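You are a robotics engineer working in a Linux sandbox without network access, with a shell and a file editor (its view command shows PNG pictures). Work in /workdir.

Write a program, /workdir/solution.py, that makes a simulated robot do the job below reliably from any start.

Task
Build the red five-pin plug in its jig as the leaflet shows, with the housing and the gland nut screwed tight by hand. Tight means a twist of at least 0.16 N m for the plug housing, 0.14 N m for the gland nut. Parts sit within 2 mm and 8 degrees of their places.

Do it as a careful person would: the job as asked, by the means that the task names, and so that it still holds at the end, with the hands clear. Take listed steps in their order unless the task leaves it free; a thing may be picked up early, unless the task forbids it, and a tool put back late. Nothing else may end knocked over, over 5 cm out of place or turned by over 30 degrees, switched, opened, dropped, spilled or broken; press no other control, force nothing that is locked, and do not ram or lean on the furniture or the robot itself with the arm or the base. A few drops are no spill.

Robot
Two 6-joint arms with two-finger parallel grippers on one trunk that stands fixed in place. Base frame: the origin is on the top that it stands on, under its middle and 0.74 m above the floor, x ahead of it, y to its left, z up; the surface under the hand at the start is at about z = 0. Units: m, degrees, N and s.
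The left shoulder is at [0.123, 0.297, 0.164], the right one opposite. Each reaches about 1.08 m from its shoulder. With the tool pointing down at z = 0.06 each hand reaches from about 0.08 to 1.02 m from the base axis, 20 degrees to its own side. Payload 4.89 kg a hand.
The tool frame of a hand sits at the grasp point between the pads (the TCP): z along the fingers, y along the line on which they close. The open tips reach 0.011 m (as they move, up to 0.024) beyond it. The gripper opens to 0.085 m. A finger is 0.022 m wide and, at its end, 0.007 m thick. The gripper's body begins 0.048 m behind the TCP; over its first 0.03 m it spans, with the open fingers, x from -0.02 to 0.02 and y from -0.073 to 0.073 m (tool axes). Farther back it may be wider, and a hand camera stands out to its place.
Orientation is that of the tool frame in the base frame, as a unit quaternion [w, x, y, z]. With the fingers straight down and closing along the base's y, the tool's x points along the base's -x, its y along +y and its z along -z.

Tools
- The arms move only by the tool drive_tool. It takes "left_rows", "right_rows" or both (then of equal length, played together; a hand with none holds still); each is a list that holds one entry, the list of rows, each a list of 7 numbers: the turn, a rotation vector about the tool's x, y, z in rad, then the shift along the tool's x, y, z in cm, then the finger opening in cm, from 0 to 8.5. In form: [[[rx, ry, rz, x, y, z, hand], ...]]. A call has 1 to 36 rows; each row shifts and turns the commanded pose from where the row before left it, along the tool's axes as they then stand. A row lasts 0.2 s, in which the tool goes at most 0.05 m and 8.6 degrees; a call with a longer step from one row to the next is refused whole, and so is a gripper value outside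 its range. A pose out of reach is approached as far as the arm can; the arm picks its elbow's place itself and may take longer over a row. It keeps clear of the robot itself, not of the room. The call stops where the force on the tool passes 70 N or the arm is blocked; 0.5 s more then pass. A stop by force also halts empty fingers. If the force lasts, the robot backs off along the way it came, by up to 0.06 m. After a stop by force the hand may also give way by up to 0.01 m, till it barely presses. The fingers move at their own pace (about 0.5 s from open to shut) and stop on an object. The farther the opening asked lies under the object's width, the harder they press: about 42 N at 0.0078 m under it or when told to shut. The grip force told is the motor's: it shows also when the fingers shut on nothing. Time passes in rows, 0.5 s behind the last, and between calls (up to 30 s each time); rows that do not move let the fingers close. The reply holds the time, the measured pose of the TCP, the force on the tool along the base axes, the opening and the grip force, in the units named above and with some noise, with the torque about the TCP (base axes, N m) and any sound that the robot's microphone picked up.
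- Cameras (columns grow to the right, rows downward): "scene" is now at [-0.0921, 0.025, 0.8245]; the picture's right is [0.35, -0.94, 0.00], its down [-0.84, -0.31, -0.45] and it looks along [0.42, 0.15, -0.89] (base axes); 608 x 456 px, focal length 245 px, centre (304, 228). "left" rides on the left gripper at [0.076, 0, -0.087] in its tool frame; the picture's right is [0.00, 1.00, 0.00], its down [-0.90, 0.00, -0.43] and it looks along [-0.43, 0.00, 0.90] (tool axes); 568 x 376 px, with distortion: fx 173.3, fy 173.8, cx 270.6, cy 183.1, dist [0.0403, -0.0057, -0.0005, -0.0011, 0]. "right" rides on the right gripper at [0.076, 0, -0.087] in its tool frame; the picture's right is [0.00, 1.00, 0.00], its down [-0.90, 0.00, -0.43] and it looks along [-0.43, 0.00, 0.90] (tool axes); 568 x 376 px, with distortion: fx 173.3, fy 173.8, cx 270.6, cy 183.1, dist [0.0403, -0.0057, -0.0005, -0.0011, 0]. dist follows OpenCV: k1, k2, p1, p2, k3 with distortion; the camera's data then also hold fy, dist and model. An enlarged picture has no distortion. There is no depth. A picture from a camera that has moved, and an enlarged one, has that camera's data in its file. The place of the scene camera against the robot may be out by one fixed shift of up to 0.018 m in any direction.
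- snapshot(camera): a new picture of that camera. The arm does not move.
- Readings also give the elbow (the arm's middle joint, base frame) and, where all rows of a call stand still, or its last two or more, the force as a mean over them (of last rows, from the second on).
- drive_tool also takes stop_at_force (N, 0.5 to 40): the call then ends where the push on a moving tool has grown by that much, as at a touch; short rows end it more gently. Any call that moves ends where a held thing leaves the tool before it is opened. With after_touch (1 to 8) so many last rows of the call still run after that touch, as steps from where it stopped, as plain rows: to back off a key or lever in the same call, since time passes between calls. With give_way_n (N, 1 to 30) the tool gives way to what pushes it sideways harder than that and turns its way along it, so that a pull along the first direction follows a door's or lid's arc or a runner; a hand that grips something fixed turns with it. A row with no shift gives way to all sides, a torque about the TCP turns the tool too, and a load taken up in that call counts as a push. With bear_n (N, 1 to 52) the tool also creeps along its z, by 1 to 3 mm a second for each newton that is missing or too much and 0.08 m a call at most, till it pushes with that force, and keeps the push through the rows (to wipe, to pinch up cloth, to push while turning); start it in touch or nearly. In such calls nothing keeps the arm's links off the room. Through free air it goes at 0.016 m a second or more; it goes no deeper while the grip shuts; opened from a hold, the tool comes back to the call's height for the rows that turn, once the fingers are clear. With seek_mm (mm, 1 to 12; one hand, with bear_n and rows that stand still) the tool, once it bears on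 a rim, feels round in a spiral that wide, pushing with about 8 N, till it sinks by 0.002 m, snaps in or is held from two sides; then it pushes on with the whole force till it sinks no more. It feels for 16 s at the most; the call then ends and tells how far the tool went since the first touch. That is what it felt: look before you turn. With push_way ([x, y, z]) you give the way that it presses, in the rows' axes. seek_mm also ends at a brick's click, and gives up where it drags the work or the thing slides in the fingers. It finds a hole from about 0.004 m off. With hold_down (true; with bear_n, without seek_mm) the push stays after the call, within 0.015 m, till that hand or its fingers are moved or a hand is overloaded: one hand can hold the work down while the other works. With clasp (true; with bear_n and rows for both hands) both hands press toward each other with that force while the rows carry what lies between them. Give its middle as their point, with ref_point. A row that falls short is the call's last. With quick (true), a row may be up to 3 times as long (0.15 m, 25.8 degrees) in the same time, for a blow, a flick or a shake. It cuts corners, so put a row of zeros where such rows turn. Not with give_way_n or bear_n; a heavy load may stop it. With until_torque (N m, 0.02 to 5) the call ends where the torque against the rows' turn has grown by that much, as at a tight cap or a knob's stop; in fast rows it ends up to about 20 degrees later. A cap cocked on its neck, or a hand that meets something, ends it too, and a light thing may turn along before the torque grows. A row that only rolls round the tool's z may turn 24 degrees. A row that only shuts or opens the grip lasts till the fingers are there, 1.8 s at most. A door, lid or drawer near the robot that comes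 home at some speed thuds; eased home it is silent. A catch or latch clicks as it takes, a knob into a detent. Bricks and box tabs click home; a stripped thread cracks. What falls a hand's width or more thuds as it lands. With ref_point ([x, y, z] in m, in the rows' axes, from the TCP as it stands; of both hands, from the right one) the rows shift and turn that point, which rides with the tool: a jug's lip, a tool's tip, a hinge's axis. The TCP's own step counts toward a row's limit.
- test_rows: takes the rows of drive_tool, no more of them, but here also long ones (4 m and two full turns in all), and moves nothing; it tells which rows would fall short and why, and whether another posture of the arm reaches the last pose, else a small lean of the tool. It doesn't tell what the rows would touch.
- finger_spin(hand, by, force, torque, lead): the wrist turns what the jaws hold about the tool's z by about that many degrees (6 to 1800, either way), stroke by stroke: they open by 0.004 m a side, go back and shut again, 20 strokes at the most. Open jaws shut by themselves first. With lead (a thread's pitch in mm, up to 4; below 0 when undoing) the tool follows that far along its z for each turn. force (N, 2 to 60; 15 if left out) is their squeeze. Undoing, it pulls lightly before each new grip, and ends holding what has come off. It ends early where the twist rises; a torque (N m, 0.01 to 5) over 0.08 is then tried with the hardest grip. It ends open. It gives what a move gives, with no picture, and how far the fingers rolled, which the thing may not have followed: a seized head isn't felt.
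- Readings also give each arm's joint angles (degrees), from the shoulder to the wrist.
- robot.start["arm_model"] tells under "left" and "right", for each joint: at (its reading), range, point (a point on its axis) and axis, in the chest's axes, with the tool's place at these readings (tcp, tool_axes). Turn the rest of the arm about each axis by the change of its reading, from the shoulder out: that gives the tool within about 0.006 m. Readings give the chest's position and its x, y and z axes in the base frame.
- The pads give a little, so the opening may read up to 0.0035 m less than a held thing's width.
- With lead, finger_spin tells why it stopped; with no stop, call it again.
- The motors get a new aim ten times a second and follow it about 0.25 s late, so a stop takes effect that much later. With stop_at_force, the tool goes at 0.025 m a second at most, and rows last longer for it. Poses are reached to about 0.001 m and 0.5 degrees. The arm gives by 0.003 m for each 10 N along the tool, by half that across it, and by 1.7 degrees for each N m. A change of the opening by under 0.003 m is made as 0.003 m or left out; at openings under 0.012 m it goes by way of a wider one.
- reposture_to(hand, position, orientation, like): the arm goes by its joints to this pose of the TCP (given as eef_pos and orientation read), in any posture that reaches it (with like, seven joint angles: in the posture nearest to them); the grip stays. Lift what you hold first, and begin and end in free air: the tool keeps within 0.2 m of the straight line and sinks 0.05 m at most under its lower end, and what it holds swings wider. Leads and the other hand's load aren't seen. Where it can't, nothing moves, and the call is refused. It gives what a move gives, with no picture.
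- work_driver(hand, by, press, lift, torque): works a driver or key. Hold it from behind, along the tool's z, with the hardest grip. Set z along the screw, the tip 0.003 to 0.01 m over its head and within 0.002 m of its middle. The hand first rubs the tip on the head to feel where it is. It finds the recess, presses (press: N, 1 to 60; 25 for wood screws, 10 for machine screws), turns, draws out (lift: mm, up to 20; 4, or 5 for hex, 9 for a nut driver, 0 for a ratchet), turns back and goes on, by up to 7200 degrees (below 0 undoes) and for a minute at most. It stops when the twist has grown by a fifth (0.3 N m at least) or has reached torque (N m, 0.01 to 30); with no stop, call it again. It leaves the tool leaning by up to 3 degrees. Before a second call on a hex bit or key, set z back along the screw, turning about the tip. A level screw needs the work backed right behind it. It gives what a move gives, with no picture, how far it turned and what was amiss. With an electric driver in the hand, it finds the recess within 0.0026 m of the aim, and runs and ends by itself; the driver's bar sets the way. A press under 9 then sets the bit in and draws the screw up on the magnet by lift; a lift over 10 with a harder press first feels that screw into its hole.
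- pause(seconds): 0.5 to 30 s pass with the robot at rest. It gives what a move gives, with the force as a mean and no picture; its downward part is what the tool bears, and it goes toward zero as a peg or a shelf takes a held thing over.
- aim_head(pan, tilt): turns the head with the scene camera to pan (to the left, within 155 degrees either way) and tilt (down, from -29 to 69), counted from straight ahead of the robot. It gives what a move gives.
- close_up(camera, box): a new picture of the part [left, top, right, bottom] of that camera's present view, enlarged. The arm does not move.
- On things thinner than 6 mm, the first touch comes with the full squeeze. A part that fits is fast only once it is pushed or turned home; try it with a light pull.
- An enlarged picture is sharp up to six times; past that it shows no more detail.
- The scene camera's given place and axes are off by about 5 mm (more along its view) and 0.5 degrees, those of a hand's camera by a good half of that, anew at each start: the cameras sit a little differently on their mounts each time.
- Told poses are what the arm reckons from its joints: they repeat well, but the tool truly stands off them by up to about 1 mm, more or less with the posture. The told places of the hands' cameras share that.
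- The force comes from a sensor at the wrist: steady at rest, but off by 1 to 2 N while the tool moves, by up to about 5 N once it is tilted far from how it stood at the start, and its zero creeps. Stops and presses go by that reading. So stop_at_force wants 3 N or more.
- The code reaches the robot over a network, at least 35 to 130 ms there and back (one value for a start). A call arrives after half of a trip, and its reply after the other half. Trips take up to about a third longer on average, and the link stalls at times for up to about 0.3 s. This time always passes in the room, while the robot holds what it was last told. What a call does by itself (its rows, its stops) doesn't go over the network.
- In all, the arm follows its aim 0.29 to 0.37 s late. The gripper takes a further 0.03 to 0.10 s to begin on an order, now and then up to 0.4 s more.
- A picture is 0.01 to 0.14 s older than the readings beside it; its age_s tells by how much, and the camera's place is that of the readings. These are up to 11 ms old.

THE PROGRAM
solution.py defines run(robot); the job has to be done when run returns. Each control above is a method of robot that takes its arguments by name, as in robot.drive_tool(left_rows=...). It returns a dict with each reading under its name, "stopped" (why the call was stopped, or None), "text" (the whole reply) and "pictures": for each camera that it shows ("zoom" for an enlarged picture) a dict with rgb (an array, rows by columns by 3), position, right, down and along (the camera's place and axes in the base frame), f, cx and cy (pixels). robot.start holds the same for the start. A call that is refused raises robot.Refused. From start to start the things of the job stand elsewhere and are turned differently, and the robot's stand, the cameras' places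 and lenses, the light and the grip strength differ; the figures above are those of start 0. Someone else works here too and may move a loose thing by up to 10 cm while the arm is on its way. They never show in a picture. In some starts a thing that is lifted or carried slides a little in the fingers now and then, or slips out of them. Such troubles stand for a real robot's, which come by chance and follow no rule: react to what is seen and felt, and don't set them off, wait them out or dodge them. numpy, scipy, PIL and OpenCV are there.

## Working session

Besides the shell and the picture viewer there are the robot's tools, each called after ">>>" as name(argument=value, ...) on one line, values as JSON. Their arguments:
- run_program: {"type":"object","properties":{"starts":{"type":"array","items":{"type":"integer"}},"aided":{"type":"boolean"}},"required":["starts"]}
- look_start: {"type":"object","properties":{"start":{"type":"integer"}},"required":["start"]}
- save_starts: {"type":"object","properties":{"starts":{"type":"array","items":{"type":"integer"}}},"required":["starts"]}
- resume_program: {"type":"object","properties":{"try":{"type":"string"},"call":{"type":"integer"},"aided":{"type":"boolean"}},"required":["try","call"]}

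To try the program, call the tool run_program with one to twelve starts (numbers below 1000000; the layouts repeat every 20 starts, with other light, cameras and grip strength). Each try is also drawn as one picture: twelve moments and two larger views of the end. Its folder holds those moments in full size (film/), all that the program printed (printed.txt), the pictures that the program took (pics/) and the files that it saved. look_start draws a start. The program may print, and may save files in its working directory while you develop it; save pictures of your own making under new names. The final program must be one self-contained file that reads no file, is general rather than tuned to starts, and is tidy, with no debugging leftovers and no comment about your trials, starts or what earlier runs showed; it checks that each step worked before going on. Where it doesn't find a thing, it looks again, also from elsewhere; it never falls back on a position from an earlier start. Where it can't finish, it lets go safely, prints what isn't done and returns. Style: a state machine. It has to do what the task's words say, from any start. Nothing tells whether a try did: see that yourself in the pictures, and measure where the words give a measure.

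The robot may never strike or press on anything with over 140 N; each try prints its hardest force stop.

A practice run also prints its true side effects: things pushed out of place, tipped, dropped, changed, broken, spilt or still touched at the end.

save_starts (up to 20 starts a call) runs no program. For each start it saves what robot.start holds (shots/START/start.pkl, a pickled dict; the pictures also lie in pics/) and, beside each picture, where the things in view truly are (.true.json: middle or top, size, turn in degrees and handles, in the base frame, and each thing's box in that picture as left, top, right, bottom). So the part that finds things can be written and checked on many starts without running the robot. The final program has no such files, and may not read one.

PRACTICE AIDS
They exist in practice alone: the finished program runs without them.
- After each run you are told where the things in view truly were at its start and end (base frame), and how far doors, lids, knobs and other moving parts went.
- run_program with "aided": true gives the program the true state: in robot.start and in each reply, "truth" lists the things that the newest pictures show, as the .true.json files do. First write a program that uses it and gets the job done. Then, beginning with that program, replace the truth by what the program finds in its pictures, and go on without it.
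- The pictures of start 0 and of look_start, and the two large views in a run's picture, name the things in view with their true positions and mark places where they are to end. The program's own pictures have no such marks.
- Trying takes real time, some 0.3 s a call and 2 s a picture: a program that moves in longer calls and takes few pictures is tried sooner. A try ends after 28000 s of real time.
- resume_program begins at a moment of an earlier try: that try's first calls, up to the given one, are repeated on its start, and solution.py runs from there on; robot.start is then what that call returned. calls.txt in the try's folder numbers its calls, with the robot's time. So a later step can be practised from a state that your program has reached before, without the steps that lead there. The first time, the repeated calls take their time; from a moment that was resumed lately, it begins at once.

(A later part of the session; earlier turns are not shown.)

```bash
cd /workdir; cat src/a_base.py src/b_shapes.py
```

```text
"""Builds the five-pin plug in its jig, with both arms and their hand cameras.

Lengths are in mm, angles in degrees, poses are 4x4 matrices in the base frame.
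A part's frame has its origin in the middle of its foot, z along its axis and
x toward its key or its big hole.
"""
from collections import namedtuple
from dataclasses import dataclass
from itertools import product

import cv2
import numpy as np
from scipy.optimize import least_squares
from scipy.spatial.distance import cdist
from scipy.spatial.transform import Rotation

# ---------------------------------------------------------------- geometry

UP = np.array([0.0, 0.0, 1.0])
FINGERS_DOWN = np.diag([-1.0, 1.0, -1.0, 1.0])


def pose(position=(0, 0, 0), rotation=None):
    result = np.eye(4)
    result[:3, 3] = position
    if rotation is not None:
        result[:3, :3] = rotation
    return result


def shift(x=0.0, y=0.0, z=0.0):
    return pose((x, y, z))


def turn(x=0.0, y=0.0, z=0.0):
    return pose(rotation=Rotation.from_rotvec([x, y, z], degrees=True).as_matrix())


def nudge(values):
    """The pose made of three shifts and a rotation vector."""
    return shift(*values[:3]) @ turn(*values[3:])


def inverse(frame):
    return np.linalg.inv(frame)


def apply(frame, points):
    return np.asarray(points, float) @ frame[:3, :3].T + frame[:3, 3]


def origin(frame):
    return frame[:3, 3].copy()


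def rotation_vector(frame):
    return Rotation.from_matrix(frame[:3, :3]).as_rotvec(degrees=True)


def wrap(angle):
    return (angle + 180.0) % 360.0 - 180.0


def unit(vectors):
    return vectors / (np.linalg.norm(vectors, axis=-1, keepdims=True) + 1e-9)


def bearing(vector):
    return np.degrees(np.arctan2(vector[1], vector[0]))


def heading(tool):
    """The turn of a hand about the vertical; 0 when it closes along the base's y."""
    return wrap(bearing(tool[:3, 1]) - 90.0)


def tilt(frame):
    return np.degrees(np.arccos(np.clip(frame[2, 2], -1, 1)))


def standing(x, y, z, yaw=0.0):
    return shift(x, y, z) @ turn(z=yaw)


def pointing_down(x, y, z, yaw=0.0):
    return standing(x, y, z, yaw) @ FINGERS_DOWN


def between(start, end, share, spin=None):
    """A pose on the way from one hand pose to another, turning by `spin` about the vertical."""
    yaw = heading(start)
    spin = heading(end) - yaw if spin is None else spin
    lean = turn(z=-yaw) @ pose(rotation=start[:3, :3])
    tip = rotation_vector(inverse(lean) @ turn(z=-heading(end)) @ end)
    place = origin(start) + share * (origin(end) - origin(start))
    return standing(*place, yaw + share * spin) @ lean @ turn(*(share * tip))


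def at_height(frame, height):
    return shift(z=height - frame[2, 3]) @ frame


def finger_reach(gap):
    """How far the fingertips stand beyond the TCP; they swing on an arc."""
    return np.sqrt(57.5 ** 2 - (gap / 2 - 5.7) ** 2) - 33.0


def hand_boxes(gap):
    """Fingers, links, body, camera and wrist as opposite corners of boxes in the tool frame."""
    tip, half = finger_reach(gap), gap / 2
    finger = np.array([[(-11, half, tip - 14), (11, half + 7.5, tip)],
                       [(-8, half, tip - 14), (8, half + 13, tip - 4.5)],
                       [(-12, half, tip - 34), (12, half + 17, tip - 14)],
                       [(-20, half, -48), (20, half + 32, tip - 34)]])
    body = [[(-30, -75, -100), (30, 75, -46)], [(30, -25, -130), (102, 25, -72)], [(-48, -48, -340), (48, 48, -100)]]
    return np.sort(np.concatenate([finger, finger * [1, -1, 1], body]), axis=1)


def lowest(tool, gap):
    """The height of a hand's lowest corner, with 5 mm to spare under its body."""
    boxes = hand_boxes(gap)
    heights = tool[2, 3] + (boxes * tool[2, :3]).min(axis=1).sum(axis=1)
    return min(heights[:-3].min(), heights[-3:].min() - 5)


def clearance(tool, gap, points):
    """How far a hand keeps from the nearest of the points."""
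    boxes = hand_boxes(gap)
    local = apply(inverse(tool), points)[:, None]
    outside = np.maximum(np.maximum(boxes[:, 0] - local, local - boxes[:, 1]), 0)
    return np.sqrt((outside ** 2).sum(axis=2).min(initial=1e6))


class Trouble(Exception):
    """A step cannot be finished."""


# ---------------------------------------------------------------- shapes

NOTHING, MAT, BLUE, ORANGE, RED, BRASS, DARK, LIGHT, GLEAM, SHADE = range(10)
HOLE_CIRCLE = 13.25
HOLE_SPOTS = HOLE_CIRCLE * np.array([[np.cos(a), np.sin(a)] for a in np.radians(72.0 * np.arange(5))])


def circle(radius, height, count=48, middle=(0.0, 0.0)):
    """Points on a level circle, and the tangents there."""
    angles = np.linspace(0, 2 * np.pi, count, endpoint=False)
    outward = np.c_[np.cos(angles), np.sin(angles), np.zeros(count)]
    return radius * outward + [*middle, height], np.cross(UP, outward)


def line(start, end, spacing=1.5):
    """Points on a straight line, and the tangents there."""
    start, end = np.asarray(start, float), np.asarray(end, float)
    count = max(2, int(np.linalg.norm(end - start) / spacing))
    shares = (np.arange(count)[:, None] + 0.5) / count
    return start + shares * (end - start), np.tile(unit(end - start), (count, 1))


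class Shape:
    """A turned part: its outside and its bore as (radius, height) from the foot up.

    `holes` are the radii of the five pin holes, `lines` further straight edges,
    and `top` is (height, colour) where the upper end has a colour of its own.
    `side` is the tilt at which it rests when it has fallen over; a `reversible`
    one is the same either way up.
    """

    SECTOR = 72

    def __init__(self, name, colour, outside, bore=(), holes=(), lines=(), top=None, side=90, reversible=False):
        self.name, self.colour, self.top, self.side, self.reversible = name, colour, top, side, reversible
        self.outside, self.bore = np.array(outside, float), np.array(bore, float).reshape(-1, 2)
        self.holes = list(zip(HOLE_SPOTS, holes))
        self.radius, self.height = self.outside.max(axis=0)
        self.middle = UP * (self.outside[0, 1] + self.height) / 2
        self.waist = self.outside[self.outside[:, 0] > self.radius - 0.3][[0, -1], 1]
        self.keyed = bool(holes or lines)
        self.plain = Shape(name, colour, outside, bore, top=top) if self.keyed else self
        rims = [(r, z, (0, 0)) for r, z in (*self.outside, *self.bore)]
        under = self.bore[:, 1].max(initial=0.8)
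        for middle, radius in self.holes:
            rims += [(radius, self.height - 0.8, middle), (radius + 0.75, self.height, middle), (radius, under, middle)]
        spacing = np.clip(self.radius / 12, 0.8, 2.5)
        edges = [circle(r, z, int(max(16, 2 * np.pi * r / spacing)), middle) for r, z, middle in rims]
        edges += [line(*ends) for ends in lines]
        self.points, self.tangents = (np.vstack(column) for column in zip(*edges))
        levels = np.linspace(0, self.height, int(self.height / 5) + 2)
        self.shell = np.vstack([circle(np.interp(z, *self.outside.T[::-1]), z, int(self.radius) + 8)[0] for z in levels]
                               + [circle(self.radius / 3, self.height, 8)[0]] * int(self.height > 10))

    def contains(self, points, skin=0.25):
        x, y, z = np.moveaxis(points, -1, 0)
        distance = np.hypot(x, y)
        inside = (z > skin) & (z < self.height - skin)
        for level in (z - skin, z + skin):
            inside &= distance < np.interp(level, self.outside[:, 1], self.outside[:, 0]) - skin / 2
            if len(self.bore):
                inside &= distance > np.interp(level, self.bore[:, 1], self.bore[:, 0]) + skin / 2
        for middle, radius in self.holes:
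            inside &= np.hypot(x - middle[0], y - middle[1]) > radius + skin + np.maximum(0, z - self.height + 0.8)
        return inside

    def edges(self, eye):
        """Points and tangents of all edges, with the outlines of the walls as seen from `eye`."""
        edges = [(self.points, self.tangents)]
        for (r0, z0), (r1, z1) in zip(self.outside, self.outside[1:]):
            if z1 - z0 < 4:
                continue
            cosine = (r0 + (r1 - r0) / (z1 - z0) * (eye[2] - z0)) / max(np.hypot(*eye[:2]), 1e-6)
            if abs(cosine) < 0.95:
                for angle in np.radians(bearing(eye)) + np.array([-1, 1]) * np.arccos(cosine):
                    c, s = np.cos(angle), np.sin(angle)
                    edges.append(line((r0 * c, r0 * s, z0), (r1 * c, r1 * s, z1), 2.0))
        return (np.vstack(column) for column in zip(*edges))

    def sections(self):
        """Convex pieces as (points, colour), from the foot up."""
        for (r0, z0), (r1, z1) in zip(self.outside, self.outside[1:]):
            colour = self.top[1] if self.top and z0 >= self.top[0] else self.colour
            yield np.vstack([circle(r0, z0, 20)[0], circle(r1, z1, 20)[0]]), colour

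    def resting(self, slope):
        """Its pose on a floor, tilted by `slope` about y, with its middle over the origin."""
        frame = turn(y=slope) @ shift(*-self.middle)
        return shift(z=-apply(frame, self.points)[:, 2].min()) @ frame

    def attitudes(self):
        """Turns that sample all the ways in which it may have fallen."""
        return [turn(z=yaw) @ turn(y=slope) for slope in range(0, 91 if self.reversible else 181, 30)
                for yaw in np.linspace(0, 360, max(1, round(12 * np.sin(np.radians(slope)))), endpoint=False)]

    def openings(self):
        """For each through hole, the circles that one has to look through."""
        if len(self.bore):
            yield [circle(r, z, 20)[0] for r, z in self.bore]
        for middle, radius in self.holes:
            yield [circle(radius, z, 12, middle)[0] for z in (0, self.height)]


class Jig(Shape):
    """The jig; its frame is that of the shroud seated in it."""

    SECTOR = 90
    PLATE = 52.0
    FLOOR = 12.0
    SLOT = 4.1

    def __init__(self):
        self.corners = self.PLATE * np.array([[1, 1, 0], [-1, 1, 0], [-1, -1, 0], [1, -1, 0]]) - 0.8 * UP
        sides = [(0.93 * a + 0.07 * b, 0.07 * a + 0.93 * b) for a, b in zip(self.corners, np.roll(self.corners, 1, 0))]
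        slot = [((30, y, z), (37, y, z)) for y in (-self.SLOT, self.SLOT) for z in (0, 13)]
        super().__init__("jig", LIGHT, [(38, 0), (38, 13), (37, 14)], [(28.5, 0), (28.5, 13), (29.5, 14)],
                         lines=sides + slot)
        x, y = self.points[:, :2].T
        keep = (x < 0) | (x > 40) | (np.abs(y) > self.SLOT - 0.1)
        self.points, self.tangents = self.points[keep], self.tangents[keep]
        plate = [(x, y, -2) for x, y in product(np.linspace(-self.PLATE, self.PLATE, 14), repeat=2)]
        self.shell = np.vstack([self.shell, self.points[::2], plate])

    def contains(self, points, skin=0.25):
        return super().contains(points, skin) & ((points[..., 0] < 0) | (np.abs(points[..., 1]) > self.SLOT + skin))

    def sections(self):
        yield np.vstack([self.corners, self.corners - 6 * UP]), LIGHT

    def openings(self):
        return []


class Pin(Shape):
    """A pin; in its holder only the head shows well, and only the end of that looks like brass."""

    def __init__(self, name, head, shaft, bore):
        top, bore = [(head, 49), (head, 65.8), (head - 1.15, 67)], [(0, 56.5), (bore, 56.5), (bore, 67)]
        super().__init__(name, BRASS, [(shaft - 1.0, 0), (shaft, 2), (shaft, 49), *top], bore, side=88)
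        self.plain = Shape(name, BRASS, top, bore)
        self.end = Shape(name, GLEAM, [(head, 66), (head, 67)])

    def attitudes(self):
        lying, leaning = product((70, 88, 106), range(0, 360, 8)), product((25, 48, 130, 155), range(0, 360, 20))
        return [turn(z=yaw) @ turn(y=slope) for slope, yaw in (*lying, *leaning)]


LABEL = [((x, -4.3, 53), (x, 4.3, 53)) for x in (19.3, 22.3)]
JIG = Jig()
SHROUD = Shape("shroud", RED, [(28, 0), (28, 36.2), (27.3, 37), (24.6, 37), (24.8, 51.8), (23.7, 53)],
               [(25.2, 0), (25.2, 35), (0, 35)], holes=(4.0, 2.95, 2.95, 2.95, 2.95), lines=LABEL, top=(37, LIGHT), side=102)
GASKET = Shape("gasket", DARK, [(28.5, 1.8), (28.5, 5.5)], [(24.95, 1.8), (24.95, 5.5)], reversible=True)
EARTH_PIN = Pin("earth pin", 5.55, 3.5, 3.5)
THIN_PIN = Pin("thin pin", 4.35, 2.5, 2.3)
RETAINER = Shape("retainer", DARK, [(22, 0), (22.6, 0.8), (22.6, 10.2), (22, 11)], holes=(6.25, 5.1, 5.1, 5.1, 5.1),
                 reversible=True)
HOUSING = Shape("housing", RED, [(28.4, 0), (28.4, 31.2), (17.4, 52), (17.4, 54.5), (14.2, 56), (14.2, 62), (13.5, 63)],
                [(25, 0), (25, 30), (6.8, 50.6), (6.8, 54.5), (10.75, 54.5), (10.75, 62.2), (11.6, 63)], side=115)
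SEAL = Shape("cable seal", DARK, [(10.3, 0.6), (10.3, 17.1), (9.8, 18)], [(5.45, 1), (5.45, 17), (6.7, 18)], reversible=True)
RING = Shape("clamp ring", LIGHT, [(13.2, 0.5), (13.1, 12)], [(10.7, 0.6), (10.6, 11.3), (11.4, 12)], reversible=True)
NUT = Shape("gland nut", LIGHT, [(18.5, 0.4), (18.4, 22), (15.6, 25)], [(14.2, 0), (14.2, 20.8), (6.95, 20.8), (6.95, 25)])
```

```bash
cd /workdir; cat src/c_vision.py
```

```text
# ---------------------------------------------------------------- vision

CAMERA = shift(76.0, 0.0, -86.3) @ turn(y=-25.46) @ turn(z=90.0)
Sighting = namedtuple("Sighting", "score shape frame")


class View:
    """An undistorted picture of a hand camera, with the hand's pose when it was taken."""

    def __init__(self, picture, tcp, gap, mount):
        self.rgb = cv2.GaussianBlur(picture["rgb"].astype(np.float32), (0, 0), 0.8)
        self.size = np.array(self.rgb.shape[1::-1])
        self.focal = picture["f"]
        self.middle = np.array([picture["cx"], picture["cy"]]) - 0.5
        axes = np.array([picture["right"], picture["down"], picture["along"]]).T
        self.tool = pose(tcp, Rotation.from_matrix(axes @ CAMERA[:3, :3].T).as_matrix())
        self.hand = hand_boxes(gap)[:-2]
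        self.set_mount(mount)
        self.colours = self.name_colours()
        for box in self.hand:
            self.fill(self.colours, apply(self.tool, np.maximum(list(product(*box.T)), [-99, -99, -60])), NOTHING)

    def set_mount(self, mount):
        self.camera = self.tool @ CAMERA @ nudge(mount)
        self.eye = origin(self.camera)

    def name_colours(self):
        red, green, blue = np.moveaxis(np.log(self.rgb + 4), -1, 0)
        warm, cool, level = red - green, blue - green, np.log(self.rgb.max(axis=2) + 4)
        colours = np.select(
            [(warm > 0.5) & (cool > -0.2), warm > 0.42, (warm > -0.12) & (cool < -0.36),
             cool > 0.24, warm < -0.2], [RED, ORANGE, BRASS, BLUE, MAT], NOTHING).astype(np.uint8)
        gain = np.array([0, 0, 0.45, 0.7, 0.42, 0.7])
        plain = colours == NOTHING
        mat_level = np.median((level - gain[colours])[~plain]) if not plain.all() else np.log(110)
        colours[plain] = np.where(level[plain] < mat_level - 0.15, DARK, LIGHT)
        colours[plain & (warm < -0.11) & (cool < 0.03) & (abs(level - mat_level - 0.2) < 0.35)] = MAT
        colours[(level < mat_level - 1.0) | (colours == BLUE) & (level < mat_level - 0.05) & (cool < 0.48)] = DARK
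        return colours

    def project(self, points):
        local = (points - self.eye) @ self.camera[:3, :3]
        return self.focal * local[..., :2] / np.maximum(local[..., 2:], 1.0) + self.middle

    def ray(self, pixels):
        pixels = (np.asarray(pixels, float) - self.middle) / self.focal
        return np.concatenate([pixels, np.ones_like(pixels[..., :1])], axis=-1) @ self.camera[:3, :3].T

    def on_level(self, pixels, height):
        ray = self.ray(pixels)
        return self.eye + ray * (height - self.eye[2]) / np.minimum(ray[..., 2:], -1e-3)

    def scale(self, point):
        """Pixels per mm at a point."""
        return self.focal / max((point - self.eye) @ self.camera[:3, 2], 1.0)

    def in_picture(self, points):
        pixels = self.project(points)
        return ((pixels > 2) & (pixels < self.size - 3)).all(axis=-1)

    def colours_at(self, points):
        """The colour seen toward each point; NOTHING where it is out of the picture or seen too flatly."""
        pixels = np.clip(np.round(self.project(points)), 0, self.size - 1).astype(int)
        steep = unit(self.eye - points)[..., 2] > 0.55
        return np.where(self.in_picture(points) & steep, self.colours[pixels[..., 1], pixels[..., 0]], NOTHING)

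    def fill(self, image, points, value):
        corners = np.clip(self.project(points), -4000, 4000)
        cv2.fillConvexPoly(image, cv2.convexHull(np.round(corners * 8).astype(np.int32)), value, shift=3)
        return image

    def hand_hides(self, points):
        eye = apply(inverse(self.tool), self.eye)
        rays = (apply(inverse(self.tool), points) - eye)[:, None, None] + 1e-9
        crossings = (self.hand - eye) / rays
        enters, leaves = crossings.min(axis=2).max(axis=2), crossings.max(axis=2).min(axis=2)
        return ((enters < leaves) & (enters > 0) & (enters < 1)).any(axis=1)

    def sees(self, points, blockers=()):
        """Which points lie in the picture, hidden neither by the hand nor by (shape, pose) blockers."""
        seen = self.in_picture(points) & ~self.hand_hides(points)
        steps = np.r_[np.arange(0.5, 6, 0.7), np.arange(6, 90, 2.0)]
        for shape, frame in blockers:
            local, eye = apply(inverse(frame), points[seen]), apply(inverse(frame), self.eye)
            seen[seen] = ~shape.contains(local[:, None] + steps[:, None] * unit(eye - local)[:, None]).any(axis=1)
        return seen


class Edges:
    """The picture's edges that lie near the edges of a shape, searched across these."""

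    def __init__(self, view, shape, frame, reach, blockers=()):
        points, tangents = shape.edges(apply(inverse(frame), view.eye))
        world = apply(frame, points)
        seen = view.sees(world, [(shape, frame), *blockers])
        self.view, self.points, self.scale = view, points[seen], view.scale(world.mean(axis=0))
        self.pixels = view.project(world[seen])
        along = unit(view.project(apply(frame, self.points + 0.05 * tangents[seen])) - self.pixels)
        self.across = along[:, ::-1] * [1, -1]
        self.offsets = self.strengths = np.zeros((0, 5))
        if seen.any():
            self.find_peaks(along, reach * self.scale + 3)

    def find_peaks(self, along, reach):
        steps = np.arange(-np.ceil(reach), np.ceil(reach) + 0.1, 0.5)
        profile = 0
        for aside in (-1.2, 0, 1.2):
            grid = (self.pixels + aside * along)[:, None] + steps[:, None] * self.across[:, None]
            profile += cv2.remap(self.view.rgb, grid.astype(np.float32), None, cv2.INTER_CUBIC,
                                 borderMode=cv2.BORDER_REPLICATE) / 3
        slope = np.linalg.norm(profile[:, 3:] - profile[:, :-3], axis=2) / 1.5
        before, here, after = slope[:, :-2], slope[:, 1:-1], slope[:, 2:]
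        peaks = np.where((here >= before) & (here > after), here, 0)
        offsets = steps[1:-4] + 0.75 + 0.25 * (before - after) / np.minimum(before - 2 * here + after, -1e-6)
        best = np.argsort(-peaks, axis=1)[:, :5]
        peaks = np.take_along_axis(peaks, best, 1)
        self.offsets = np.where(peaks > 0, np.take_along_axis(offsets, best, 1), 1e3)
        self.strengths = peaks ** 2 / (peaks ** 2 + 25)

    def moved(self, frame):
        """How far, in pixels, each edge point goes across its edge with the shape in `frame`."""
        return ((self.view.project(apply(frame, self.points)) - self.pixels) * self.across).sum(axis=1)

    def match(self, moved, slack):
        """For each point, the best edge near it: how well it fits and where it lies."""
        width = max(0.8, slack * self.scale)
        fit = self.strengths * np.exp(-0.5 * ((moved[..., None] - self.offsets) / width) ** 2)
        if moved.ndim > 1:
            return fit.max(axis=-1), None
        rows, best = np.arange(len(moved)), fit.argmax(axis=1)
        return fit[rows, best], self.offsets[rows, best]


def fit_pose(views, shape, frame, freedom, blockers=(), pivot=None, tries=1500):
    """Fits a shape's edges to pictures. Returns its pose and the share of its edges found.

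    `freedom` tells how far it may shift along and turn about the axes of `pivot`, which
    are the base's axes at the shape's middle unless given.
    """
    freedom = np.asarray(freedom, float)
    pivot = shift(*apply(frame, shape.middle)) if pivot is None else pivot
    rest, free = inverse(pivot) @ frame, np.flatnonzero(freedom)
    basis = np.eye(6)[free] * freedom
    random = np.random.default_rng(0)
    values, support = np.zeros(len(free)), 0.0

    def placed(values):
        return pivot @ nudge(values @ basis) @ rest

    arm = np.linalg.norm(apply(rest, shape.points), axis=1).mean()
    span = np.linalg.norm(freedom[:3]) + np.radians(np.linalg.norm(freedom[3:])) * arm
    for share in (1.0, 0.35, 0.12, 0.0):
        found = [Edges(view, shape, placed(values), min(share * span, 8) + 0.5, blockers) for view in views]
        found = [edges for edges in found if len(edges.points) > 8]
        if not found:
            return frame, 0.0
        slopes = [np.array([edges.moved(placed(values + 0.01 * axis)) for axis in np.eye(len(free))]) * 100
                  for edges in found]
        slack = np.clip(share * span / 8, 0.15, 0.7)
        change = np.zeros(len(free))
        if share:
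            trials = random.uniform(-share, share, (tries, len(free))) * random.uniform(0.3, 1, (tries, 1)) ** 0.5
            trials[0] = 0
            scores = 0
            for edges, slope in zip(found, slopes):
                some = random.permutation(len(edges.points))[:250]
                width = max(0.8, slack * edges.scale)
                apart = ((trials @ slope[:, some])[..., None] - edges.offsets[some]) / width
                scores += (edges.strengths[some] / (1 + apart ** 2)).max(axis=-1).sum(axis=1)
            change = trials[np.argmax(scores)]
        for _ in range(5):
            normal, pull = np.eye(len(free)) * 4.0, -4.0 * values
            for edges, slope in zip(found, slopes):
                weights, offsets = edges.match(change @ slope, slack)
                weights = weights / max(1.0, 0.25 * edges.scale) ** 2
                normal += (slope * weights) @ slope.T
                pull += (slope * weights) @ offsets
            change = np.linalg.solve(normal, pull)
        values = values + change
        support = np.concatenate([edges.match(change @ slope, 0.2)[0] for edges, slope in zip(found, slopes)]).mean()
    return placed(values), float(support)


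def best_turn(view, shape, frame, step):
    """Turns a keyed shape about its axis, in steps, to where its edges lie best on those of the picture."""
    def strength(turned):
        edges = Edges(view, shape, turned, 0.3)
        return edges.match(np.zeros(len(edges.points)), 0.25)[0].sum() / max(len(edges.points), 1)

    return max((frame @ turn(z=angle) for angle in np.arange(0, 360 if step == shape.SECTOR else shape.SECTOR, step)),
               key=strength)


def measure(view, shape, frame, reach):
    """Fits a resting shape that is within `reach` of `frame`, however it is turned about its axis."""
    frame, support = fit_pose([view], shape.plain, frame, [reach, reach, 0, 0, 0, 0], tries=500)
    if shape.keyed and tilt(frame) < 10:
        for step in (4, shape.SECTOR):
            frame, support = fit_pose([view], shape, best_turn(view, shape, frame, step), [1, 1, 0, 0, 0, 4], tries=300)
    return frame, support


def paint(view, shape, frame):
    """The colours that a shape would show in a picture."""
    image = np.zeros(view.size[::-1], np.uint8)
    sections, eye = list(shape.sections()), apply(inverse(frame), view.eye)
    for points, colour in sections if eye[2] > shape.height / 2 else sections[::-1]:
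        view.fill(image, apply(frame, points), colour)
    if eye[2] < 0 and len(shape.bore):
        view.fill(image, apply(frame, circle(*shape.bore[0], 20)[0]), SHADE)
    for rims in shape.openings():
        image[np.all([view.fill(np.zeros_like(image), apply(frame, rim), 1) for rim in rims], axis=0)] = NOTHING
    return image


def looks_like(colours, colour):
    """Brass that gleams may look light."""
    return np.isin(colours, (BRASS, LIGHT)) if colour == GLEAM else colours == colour


def match_colours(view, shape, frame, reach=0):
    """How well the colours in and around a shape's outline fit, at best within `reach` pixels; and where."""
    image = paint(view, shape, frame)
    band = int(np.clip(np.ceil(2.5 * view.scale(origin(frame))), 3, 15))
    left, top, width, height = cv2.boundingRect(image)
    if min(width, height) < 3:
        return 0.0, np.zeros(2)
    pad = band + reach
    image = np.pad(image[top:top + height, left:left + width], band)
    seen = np.pad(view.colours, pad)[top:top + height + 2 * pad, left:left + width + 2 * pad]
    body = (image > 0).astype(np.uint8)
    around = (cv2.dilate(body, np.ones((2 * band + 1,) * 2)) - cv2.dilate(body, np.ones((3, 3)))).astype(np.float32)
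    score, telling = 0, image[(image > 0) & (image != SHADE)]
    for colour in np.unique(telling):
        weights = (image == colour) / len(telling) - (colour == shape.colour) * around / around.sum()
        score += cv2.matchTemplate(looks_like(seen, colour).astype(np.float32), weights.astype(np.float32), cv2.TM_CCORR)
    _, best, _, place = cv2.minMaxLoc(score)
    return best, np.array(place) - reach


def spot(view, shape, rest, least=0.35):
    """Places where a shape shows in a picture, resting as `rest` does at the base's origin: (score, pose)."""
    middle = apply(rest, shape.middle)
    cell = int(max(20, 1.5 * shape.radius * view.scale(view.on_level(view.size / 2, middle[2]))))
    found = []
    for row in range(0, view.size[1], cell):
        for column in range(0, view.size[0], cell):
            patch = view.colours[row:row + cell, column:column + cell]
            if looks_like(patch, shape.colour).sum() < 12:
                continue
            pixel = np.array([column, row]) + np.array(patch.shape[::-1]) / 2
            for reach in (cell // 2 + 4, 4):
                score, offset = match_colours(view, shape, shift(*(view.on_level(pixel, middle[2]) - middle)) @ rest, reach)
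                pixel = pixel + offset
                if score < 0.7 * least:
                    break
            if score >= least:
                found.append((score, shift(*(view.on_level(pixel, middle[2]) - middle)) @ rest))
    return distinct(found, shape.radius)


def best_first(found):
    return sorted(found, key=lambda finding: -finding[0])


def distinct(found, apart):
    """The best of (score, pose) findings that lie close together, best first."""
    kept = []
    for score, frame in best_first(found):
        if all(np.linalg.norm(origin(frame)[:2] - origin(other)[:2]) > apart for _, other in kept):
            kept.append((score, frame))
    return kept


def patches(view, shape, known):
    """Patches of a shape's colour and size that none of the known (shape, pose) accounts for: (middle, breadth)."""
    expected = np.zeros_like(view.colours)
    for other, frame in known:
        image = paint(view, other, frame)
        expected[image > 0] = image[image > 0]
    mask = np.uint8(view.colours == shape.colour) > cv2.dilate(np.uint8(expected == shape.colour), np.ones((7, 7)))
    _, _, stats, middles = cv2.connectedComponentsWithStats(cv2.morphologyEx(np.uint8(mask), cv2.MORPH_OPEN, np.ones((2, 2))))
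    scale = view.scale(view.on_level(view.size / 2, 0))
    return [(middle, max(width, height) / scale) for middle, (_, _, width, height, area) in zip(middles[1:], stats[1:])
            if 0.35 < area / (shape.radius * shape.height * scale ** 2) < 20]


def meeting_point(views, pixels, near):
    """Where the rays through the pixels meet; a single ray is cut at the height of `near`."""
    normal, pull = 1e-3 * np.outer(UP, UP), 1e-3 * near * UP
    for view, pixel in zip(views, pixels):
        ray = unit(view.ray(pixel))
        across = np.eye(3) - np.outer(ray, ray)
        normal, pull = normal + across, pull + across @ view.eye
    return np.linalg.solve(normal, pull)


def match_attitude(views, shape, attitude, near, reach):
    """Where a shape in one attitude shows its colours best, with its middle within `reach` of a point: (score, pose)."""
    middle, rest = near, attitude @ shift(*-shape.middle)
    for within in (reach, 1.5):
        scores, offsets = zip(*(match_colours(view, shape, shift(*middle) @ rest, round(within * view.scale(near)))
                                for view in views))
        middle = meeting_point(views, [view.project(middle) + offset for view, offset in zip(views, offsets)], near)
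    return np.mean(scores), shift(*middle) @ rest


def match_fallen(views, shape, near, reach):
    """The ways a shape may lie with its middle within `reach` of a point, by its colours: (score, pose), best first."""
    body = shape.plain if shape.keyed else shape
    return best_first(match_attitude(views, body, attitude, near, reach) for attitude in shape.attitudes())


def fit_fallen(views, shape, near, blockers):
    """Finds from several sides how a shape lies near a point, in whatever attitude."""
    body = shape.plain if shape.keyed else shape

    def refit(frame):
        frame, support = fit_pose(views, body, frame, [2, 2, 3, 15, 15, 15], blockers, tries=600)
        return 2 * support + np.mean([match_colours(view, body, frame)[0] for view in views]), frame

    def neighbours(frame):
        attitude, middle = pose(rotation=frame[:3, :3]), apply(frame, shape.middle)
        return best_first(match_attitude(views, body, attitude @ turn(*swing), middle, 8) for swing in circle(10, 0, 8)[0])

    fits = best_first(refit(frame) for _, frame in match_fallen(views, shape, near, 25)[:16])
    for count in (4, 2, 1):
        fits = best_first(best_first([fit, refit(fit[1]), refit(neighbours(fit[1])[0][1])])[0] for fit in fits[:count])
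    score, frame = fits[0]
    if shape.reversible and tilt(frame) > 90:
        frame = frame @ shift(*2 * shape.middle) @ turn(x=180)
    return Sighting(score, shape, frame)


def calibrate(views, jig):
    """Finds how a camera sits on its mount from pictures of the jig. Returns mount, jig and the misfit."""
    frames = [fit_pose([view], JIG, fit_pose([view], JIG, jig, [8, 8, 0, 0, 0, 3])[0], [2, 2, 4, 0, 0, 1])[0]
              for view in views]
    values = np.zeros(10)

    def jig_at(values):
        return shift(*values[6:9]) @ jig @ turn(z=values[9])

    def misfits(values):
        result = []
        for view, edges, (weights, offsets) in zip(views, found, matches):
            view.set_mount(values[:6])
            result.append(((edges.moved(jig_at(values)) - offsets) / edges.scale)[weights > 0.3])
        return np.concatenate([*result, values[:3] * 0.05, values[3:6] * 0.3, values[8:9]])

    for slack in (0.4, 0.3, 0.2):
        found = [Edges(view, JIG, frame, 1.0) for view, frame in zip(views, frames)]
        matches = [edges.match(np.zeros(len(edges.points)), slack) for edges in found]
        values = least_squares(misfits, values, loss="soft_l1", f_scale=0.1).x
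        misfit = np.median(np.abs(misfits(values)))
        frames = [jig_at(values)] * len(views)
    return values[:6], frames[0], misfit
```

```bash
cd /workdir; cat src/d_arm.py src/e_bench.py
```

```text
# ---------------------------------------------------------------- arms


class Arm:
    """One arm with its gripper and its camera."""

    KEEP_OFF = 275.0        # from its own foot, on the way
    GIRTH = 70.0            # round the middles of the wrist's housings

    def __init__(self, robot, side):
        self.robot, self.side = robot, side
        self.sign = 1 if side == "left" else -1
        self.reply = robot.start
        self.lens = robot.start["pictures"][side]
        self.foot = 1000 * np.array(robot.start["arm_model"][side]["point"][0][:2])
        self.mount, self.jig, self.wall = np.zeros(6), None, np.inf
        self.opening = min(85.0, self.gap)
        self.aim = self.winding = None
        self.accept_pose()

    def reading(self, name):
        return np.asarray(self.reply[f"{self.side}_{name}"], float)

    @property
    def tool(self):
        w, x, y, z = self.reading("orientation")
        return pose(self.reading("eef_pos") * 1000, Rotation.from_quat([x, y, z, w]).as_matrix())

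    @property
    def gap(self):
        return float(self.reading("finger_gap")) * 1000

    @property
    def yaw(self):
        """The commanded heading, counted on as far as the wrist is wound."""
        return self.winding + wrap(heading(self.aim) - self.winding)

    def miss(self, target):
        """How far the hand stands off a pose, counting a degree as 1.6 mm."""
        error = inverse(target) @ self.tool
        return max(np.linalg.norm(origin(error)), 1.6 * np.linalg.norm(rotation_vector(error)))

    def accept_pose(self):
        """Takes the measured pose as the commanded one, with the wrist's winding."""
        self.aim = self.tool
        joints = self.reading("joint angles")
        self.winding = self.sign * (joints[-1] - joints[0])

    def wrist(self, tool):
        """The middles of the wrist's three housings."""
        last = apply(tool, -242 * UP)
        away = last[:2] - self.foot
        offset = np.degrees(np.arcsin(min(134 / np.linalg.norm(away), 1)))
        across = turn(z=bearing(away) + self.sign * offset)[:3, 1]
        second = last + 100 * unit(np.cross(across, tool[:3, 2]))
        return np.array([last, second, second + self.sign * 127 * across])

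    def room(self, tool, gap, points):
        """How far the hand and the wrist keep from the points, and the wrist from the work top."""
        wrist = self.wrist(tool)
        return min(clearance(tool, gap, points), cdist(wrist, points).min(initial=wrist[:, 2].min()) - self.GIRTH)

    def rows_to(self, target, step, swing):
        """Rows along a straight line that never wind the wrist through its stop."""
        start, yaw = self.aim, self.yaw
        spin = heading(target) - yaw
        spin = wrap(spin) if abs(wrap(spin)) < 3 else spin
        tip = np.linalg.norm(rotation_vector(inverse(turn(z=spin) @ start) @ target))
        count = int(np.ceil(max(np.linalg.norm(origin(target) - origin(start)) / step, (abs(spin) + tip) / swing, 1)))
        rows = []
        for share in np.arange(1, count + 1) / count:
            change = inverse(self.aim) @ between(start, target, share, spin)
            angles = np.round(np.radians(rotation_vector(change)), 3)
            travel = np.round(origin(change), 1)
            self.aim = self.aim @ shift(*travel) @ turn(*np.degrees(angles))
            rows.append([*map(float, angles), *map(float, travel / 10), self.opening / 10])
        self.winding = yaw + spin
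        return rows

    def way_round(self, start, end):
        """Poses from `start` to `end` that keep away from the arm's own foot."""
        poses = [between(start, end, share) for share in np.linspace(0, 1, 4)]
        aways = [origin(frame)[:2] - self.foot for frame in poses]
        pushes = [unit(away) * max(0.0, self.KEEP_OFF - np.linalg.norm(away)) for away in aways]
        return [start, *(shift(*push) @ frame for push, frame in zip(pushes, poses) if np.any(pushes)), end]

    def can_reach(self, targets):
        """Whether the hand can go through the poses, with the wrist clear of the wall behind the bench."""
        frames = [between(*ends, share) for ends in zip([self.aim, *targets], targets) for share in (0.25, 0.5, 0.75, 1)]
        if max(self.wrist(frame)[:, 0].max() for frame in frames) + self.GIRTH > self.wall:
            return False
        now = self.aim, self.winding
        rows = [row for target in targets for row in self.rows_to(target, 500, 120)]
        self.aim, self.winding = now
        return "fall short" not in self.robot.test_rows(**{f"{self.side}_rows": [rows]})["text"]

    def rest_rows(self, count):
        return [[0.0] * 6 + [self.opening / 10] for _ in range(count)]

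    def drive(self, rows, **options):
        for first in range(0, len(rows), 36):
            self.reply = self.robot.drive_tool(**{f"{self.side}_rows": [rows[first:first + 36]]}, **options)
            if self.reply["stopped"]:
                return False
        return True

    def move(self, *targets, opening=None, step=35.0, swing=8.0, settle=1):
        """Moves through the poses; tells whether the hand got to the last one."""
        if opening is not None:
            self.opening = float(np.clip(opening, 0, 85))
        rows = [row for target in targets for row in self.rows_to(target, step, swing)]
        if not self.drive(rows + self.rest_rows(settle)) or self.miss(self.aim) > 5:
            self.accept_pose()
            return False
        self.aim = between(self.aim, self.tool, 0.6, wrap(heading(self.tool) - heading(self.aim)))
        return True

    def move_exactly(self, target, **options):
        """Moves to a pose, and corrects what it misses by."""
        for _ in range(3):
            if not self.move(target, **options):
                return False
            if self.miss(target) < 0.8:
                break
        return True

    def feel(self, way, force, step=2.0):
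        """Moves by `way` until the hand meets something; tells whether it did."""
        start = self.aim
        if self.drive(self.rows_to(shift(*way) @ start, step, 8.0), stop_at_force=force):
            return False
        direction = unit(np.asarray(way, float))
        self.aim = shift(*(direction * (direction @ (origin(self.tool) - origin(start))))) @ start
        return True

    def grip(self, opening):
        self.opening = float(np.clip(opening, 0, 85))
        self.drive(self.rest_rows(1))
        return self.gap

    def seek(self, reach, force):
        """Feels round with the held part until it sinks in, and pushes it home."""
        self.drive(self.rest_rows(2), bear_n=force, seek_mm=reach, push_way=[*map(float, -self.aim[2, :3])])
        self.accept_pose()

    def spin(self, angle, lead, torque):
        """Screws the part between the fingers; tells why that stopped early, if it did."""
        self.reply = self.robot.finger_spin(hand=self.side, by=angle, force=15, torque=torque, lead=lead)
        self.accept_pose()
        return self.reply["stopped"] or ""

    def look(self, point, size):
        """An enlarged picture that shows `size` mm around a point."""
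        lens = self.lens
        x, y, depth = apply(inverse(self.tool @ CAMERA @ nudge(self.mount)), point)
        height, width = lens["rgb"].shape[:2]
        depth = max(depth, 30.0)
        half = np.array([width, height]) * np.clip(lens["f"] * size / depth / height, 1 / 6, 1) / 2
        middle = lens["f"] * np.array([x, y]) / depth + [lens["cx"], lens["cy"]]
        middle = np.clip(middle, half, [width, height] - half)
        box = [int(round(value)) for value in (*(middle - half), *(middle + half))]
        picture = self.robot.close_up(camera=self.side, box=box)["pictures"]["zoom"]
        return View(picture, origin(self.tool), self.gap, self.mount)


# ---------------------------------------------------------------- the bench


def apart(one, other):
    return np.linalg.norm(origin(one)[:2] - origin(other)[:2])


class Bench:
    """What the pictures have shown of the work top: trays, the leaflet and the loose parts."""

    CELL, RIM, TRAY_FLOOR, HOLDER = 2.5, 14.0, 4.0, 28.0
    STATION, WALL = 470.0, 425.0        # how far the station goes beside the jig, and behind it

    def __init__(self):
        x, y = np.mgrid[-50:800:self.CELL, -700:800:self.CELL]
        self.cells = np.dstack([x, y, np.zeros_like(x)])
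        self.floor = np.zeros(x.shape, np.uint8)
        self.depth = np.zeros(x.shape)
        self.rims = self.leaflet = np.zeros((0, 3))
        self.loose = []

    def record(self, view):
        """Maps the mat, the trays with their rims, and the leaflet that stands behind them."""
        low, high = (view.colours_at(self.cells + height * UP) for height in (0, self.RIM))
        self.floor[np.isin(low, (LIGHT, RED, DARK)) & (self.floor == NOTHING)] = LIGHT
        self.floor[np.isin(low, (BLUE, ORANGE)) & (low == high)] = BLUE
        self.floor[(low == MAT) | (high == MAT)] = MAT
        mat, tray = (cv2.morphologyEx(np.uint8(self.floor == kind), cv2.MORPH_OPEN, np.ones((3, 3))) for kind in (MAT, BLUE))
        self.rims = self.cells[tray & cv2.dilate(mat, np.ones((5, 5))) > 0] + self.RIM * UP
        paper = cv2.morphologyEx(np.uint8(self.floor == LIGHT), cv2.MORPH_CLOSE, np.ones((3, 3)))
        paper[self.cells[..., 0] < 300] = 0
        paper = cv2.morphologyEx(paper, cv2.MORPH_OPEN, np.ones((7, 61)), borderValue=0)
        self.depth = self.CELL * np.cumsum(np.maximum.accumulate(paper, axis=0), axis=0)
        depth = cv2.dilate(self.depth, np.ones((9, 13)))[::2, ::4]
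        self.leaflet = (self.cells[::2, ::4] + 2.75 * depth[..., None] * UP)[(depth > 0) & (depth < 105)]

    def under(self, layer, points):
        index = np.round((points - self.cells[0, 0])[..., :2] / self.CELL).astype(int)
        index = np.clip(index, 0, np.array(layer.shape) - 1)
        return layer[index[..., 0], index[..., 1]]

    def floor_height(self, shape, frame):
        around = self.under(self.floor, origin(frame) + circle(shape.radius + 4, 0)[0])
        return self.TRAY_FLOOR if (around == BLUE).sum() >= (around == MAT).sum() else 0.0

    def candidates(self, view, shape, jig):
        """Where a shape's colours show on this station's work top."""
        if isinstance(shape, Pin):
            found = [(score, frame) for score, frame in spot(view, shape.end, shift(z=self.TRAY_FLOOR))
                     if (self.under(self.floor, origin(frame) + circle(12, 0)[0]) == BLUE).mean() > 0.3]
        else:
            found = [(score, at_height(frame, self.floor_height(shape, frame))) for score, frame in spot(view, shape, shift(z=2))]
        return [(score, frame) for score, frame in found if apart(frame, jig) > 45 and self.covers(origin(frame), jig)][:7]

    def covers(self, point, jig):
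        """Whether a point is on this station, between the robot and the leaflet."""
        return point[0] > 50 and abs(point[1] - jig[1, 3]) < self.STATION and self.under(self.depth, point) < 5

    def leads(self, view, shape, assembly):
        """Points where a part may lie in any attitude, on the work top or on the assembly; the likeliest first."""
        jig, top = assembly[0][1], max(frame[2, 3] + other.height for other, frame in assembly)
        known = [(other, frame) for score, other, frame in self.loose if score > 1.8 and (other is not shape or isinstance(shape, Pin))]
        found = []
        for middle, breadth in patches(view, shape, assembly + known):
            low, high = (view.on_level(middle, height + min(shape.radius, shape.height / 2)) for height in (2, top))
            for point in (low, high) if apart(shift(*high), jig) < 35 else (low,):
                if self.covers(point, jig):
                    score, frame = match_fallen([view], shape, point, breadth / 3)[0]
                    found.append((score, shift(*apply(frame, shape.middle))))
        return [origin(frame) for score, frame in distinct(found, 8) if score > 0.45][:3]

    def free_spots(self, jig):
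        """The points of the mat near the jig that are farthest from everything else."""
        room = self.CELL * cv2.distanceTransform(np.uint8(self.floor == MAT), cv2.DIST_L2, 5)[::4, ::4]
        cells = self.cells[::4, ::4]
        near = (room > 45) & (cells[..., 0] > 100) & (np.abs(cells - origin(jig))[..., :2] < [200, 330]).all(axis=-1)
        spots = distinct([(free, shift(*cell)) for free, cell in zip(room[near], cells[near])], 60)
        return [origin(frame) for _, frame in spots[:12]]

    def survey(self, view, shapes, jig):
        """Brings the list of loose parts up to date from a picture; returns what it showed."""
        self.record(view)
        found = []
        for shape in shapes:
            for score, frame in self.candidates(view, shape, jig):
                frame, support = measure(view, shape, frame, 3.0)
                found.append(Sighting(score + 2 * support, shape, frame))
        unseen = [old for old in self.loose
                  if old.shape not in shapes or not view.sees(apply(old.frame, old.shape.shell)).all()]
        self.loose, shown, taken = [], [], np.zeros(view.colours.shape, bool)
        for new in sorted(unseen + found, key=lambda sighting: -sighting.score - 0.6 * np.log(sighting.shape.radius)):
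            if new.score < 1.5 or any(apart(new.frame, old.frame) < max(new.shape.radius, old.shape.radius)
                                       for old in self.loose):
                continue
            if any(new is other for other in found):
                body = paint(view, new.shape, new.frame) > 0
                if (body & taken).sum() > 0.5 * body.sum():
                    continue
                taken |= body
                shown.append(new)
            self.loose.append(new)
        return shown

    def forget(self, sighting):
        self.loose = [other for other in self.loose if other is not sighting]

    def ground(self, point, jig):
        """All that is not mat, away from a point: as high as the pin holder, and as the leaflet at the next stations."""
        cells, floor = self.cells[::5, ::5], self.floor[::5, ::5]
        distance = np.linalg.norm((cells - point)[..., :2], axis=-1)
        cells = cells[(floor != MAT) & (floor != NOTHING) & (distance > 50) & (distance < 350)] + self.HOLDER * UP
        fence = product(range(0, 800, 25), jig[1, 3] + np.array([-1, 1]) * (self.STATION + 100), range(0, 250, 40))
        return np.vstack([cells, list(fence)])

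    def obstacles(self):
        return np.vstack([self.rims, self.leaflet, *(apply(frame, shape.shell) for _, shape, frame in self.loose)])
```

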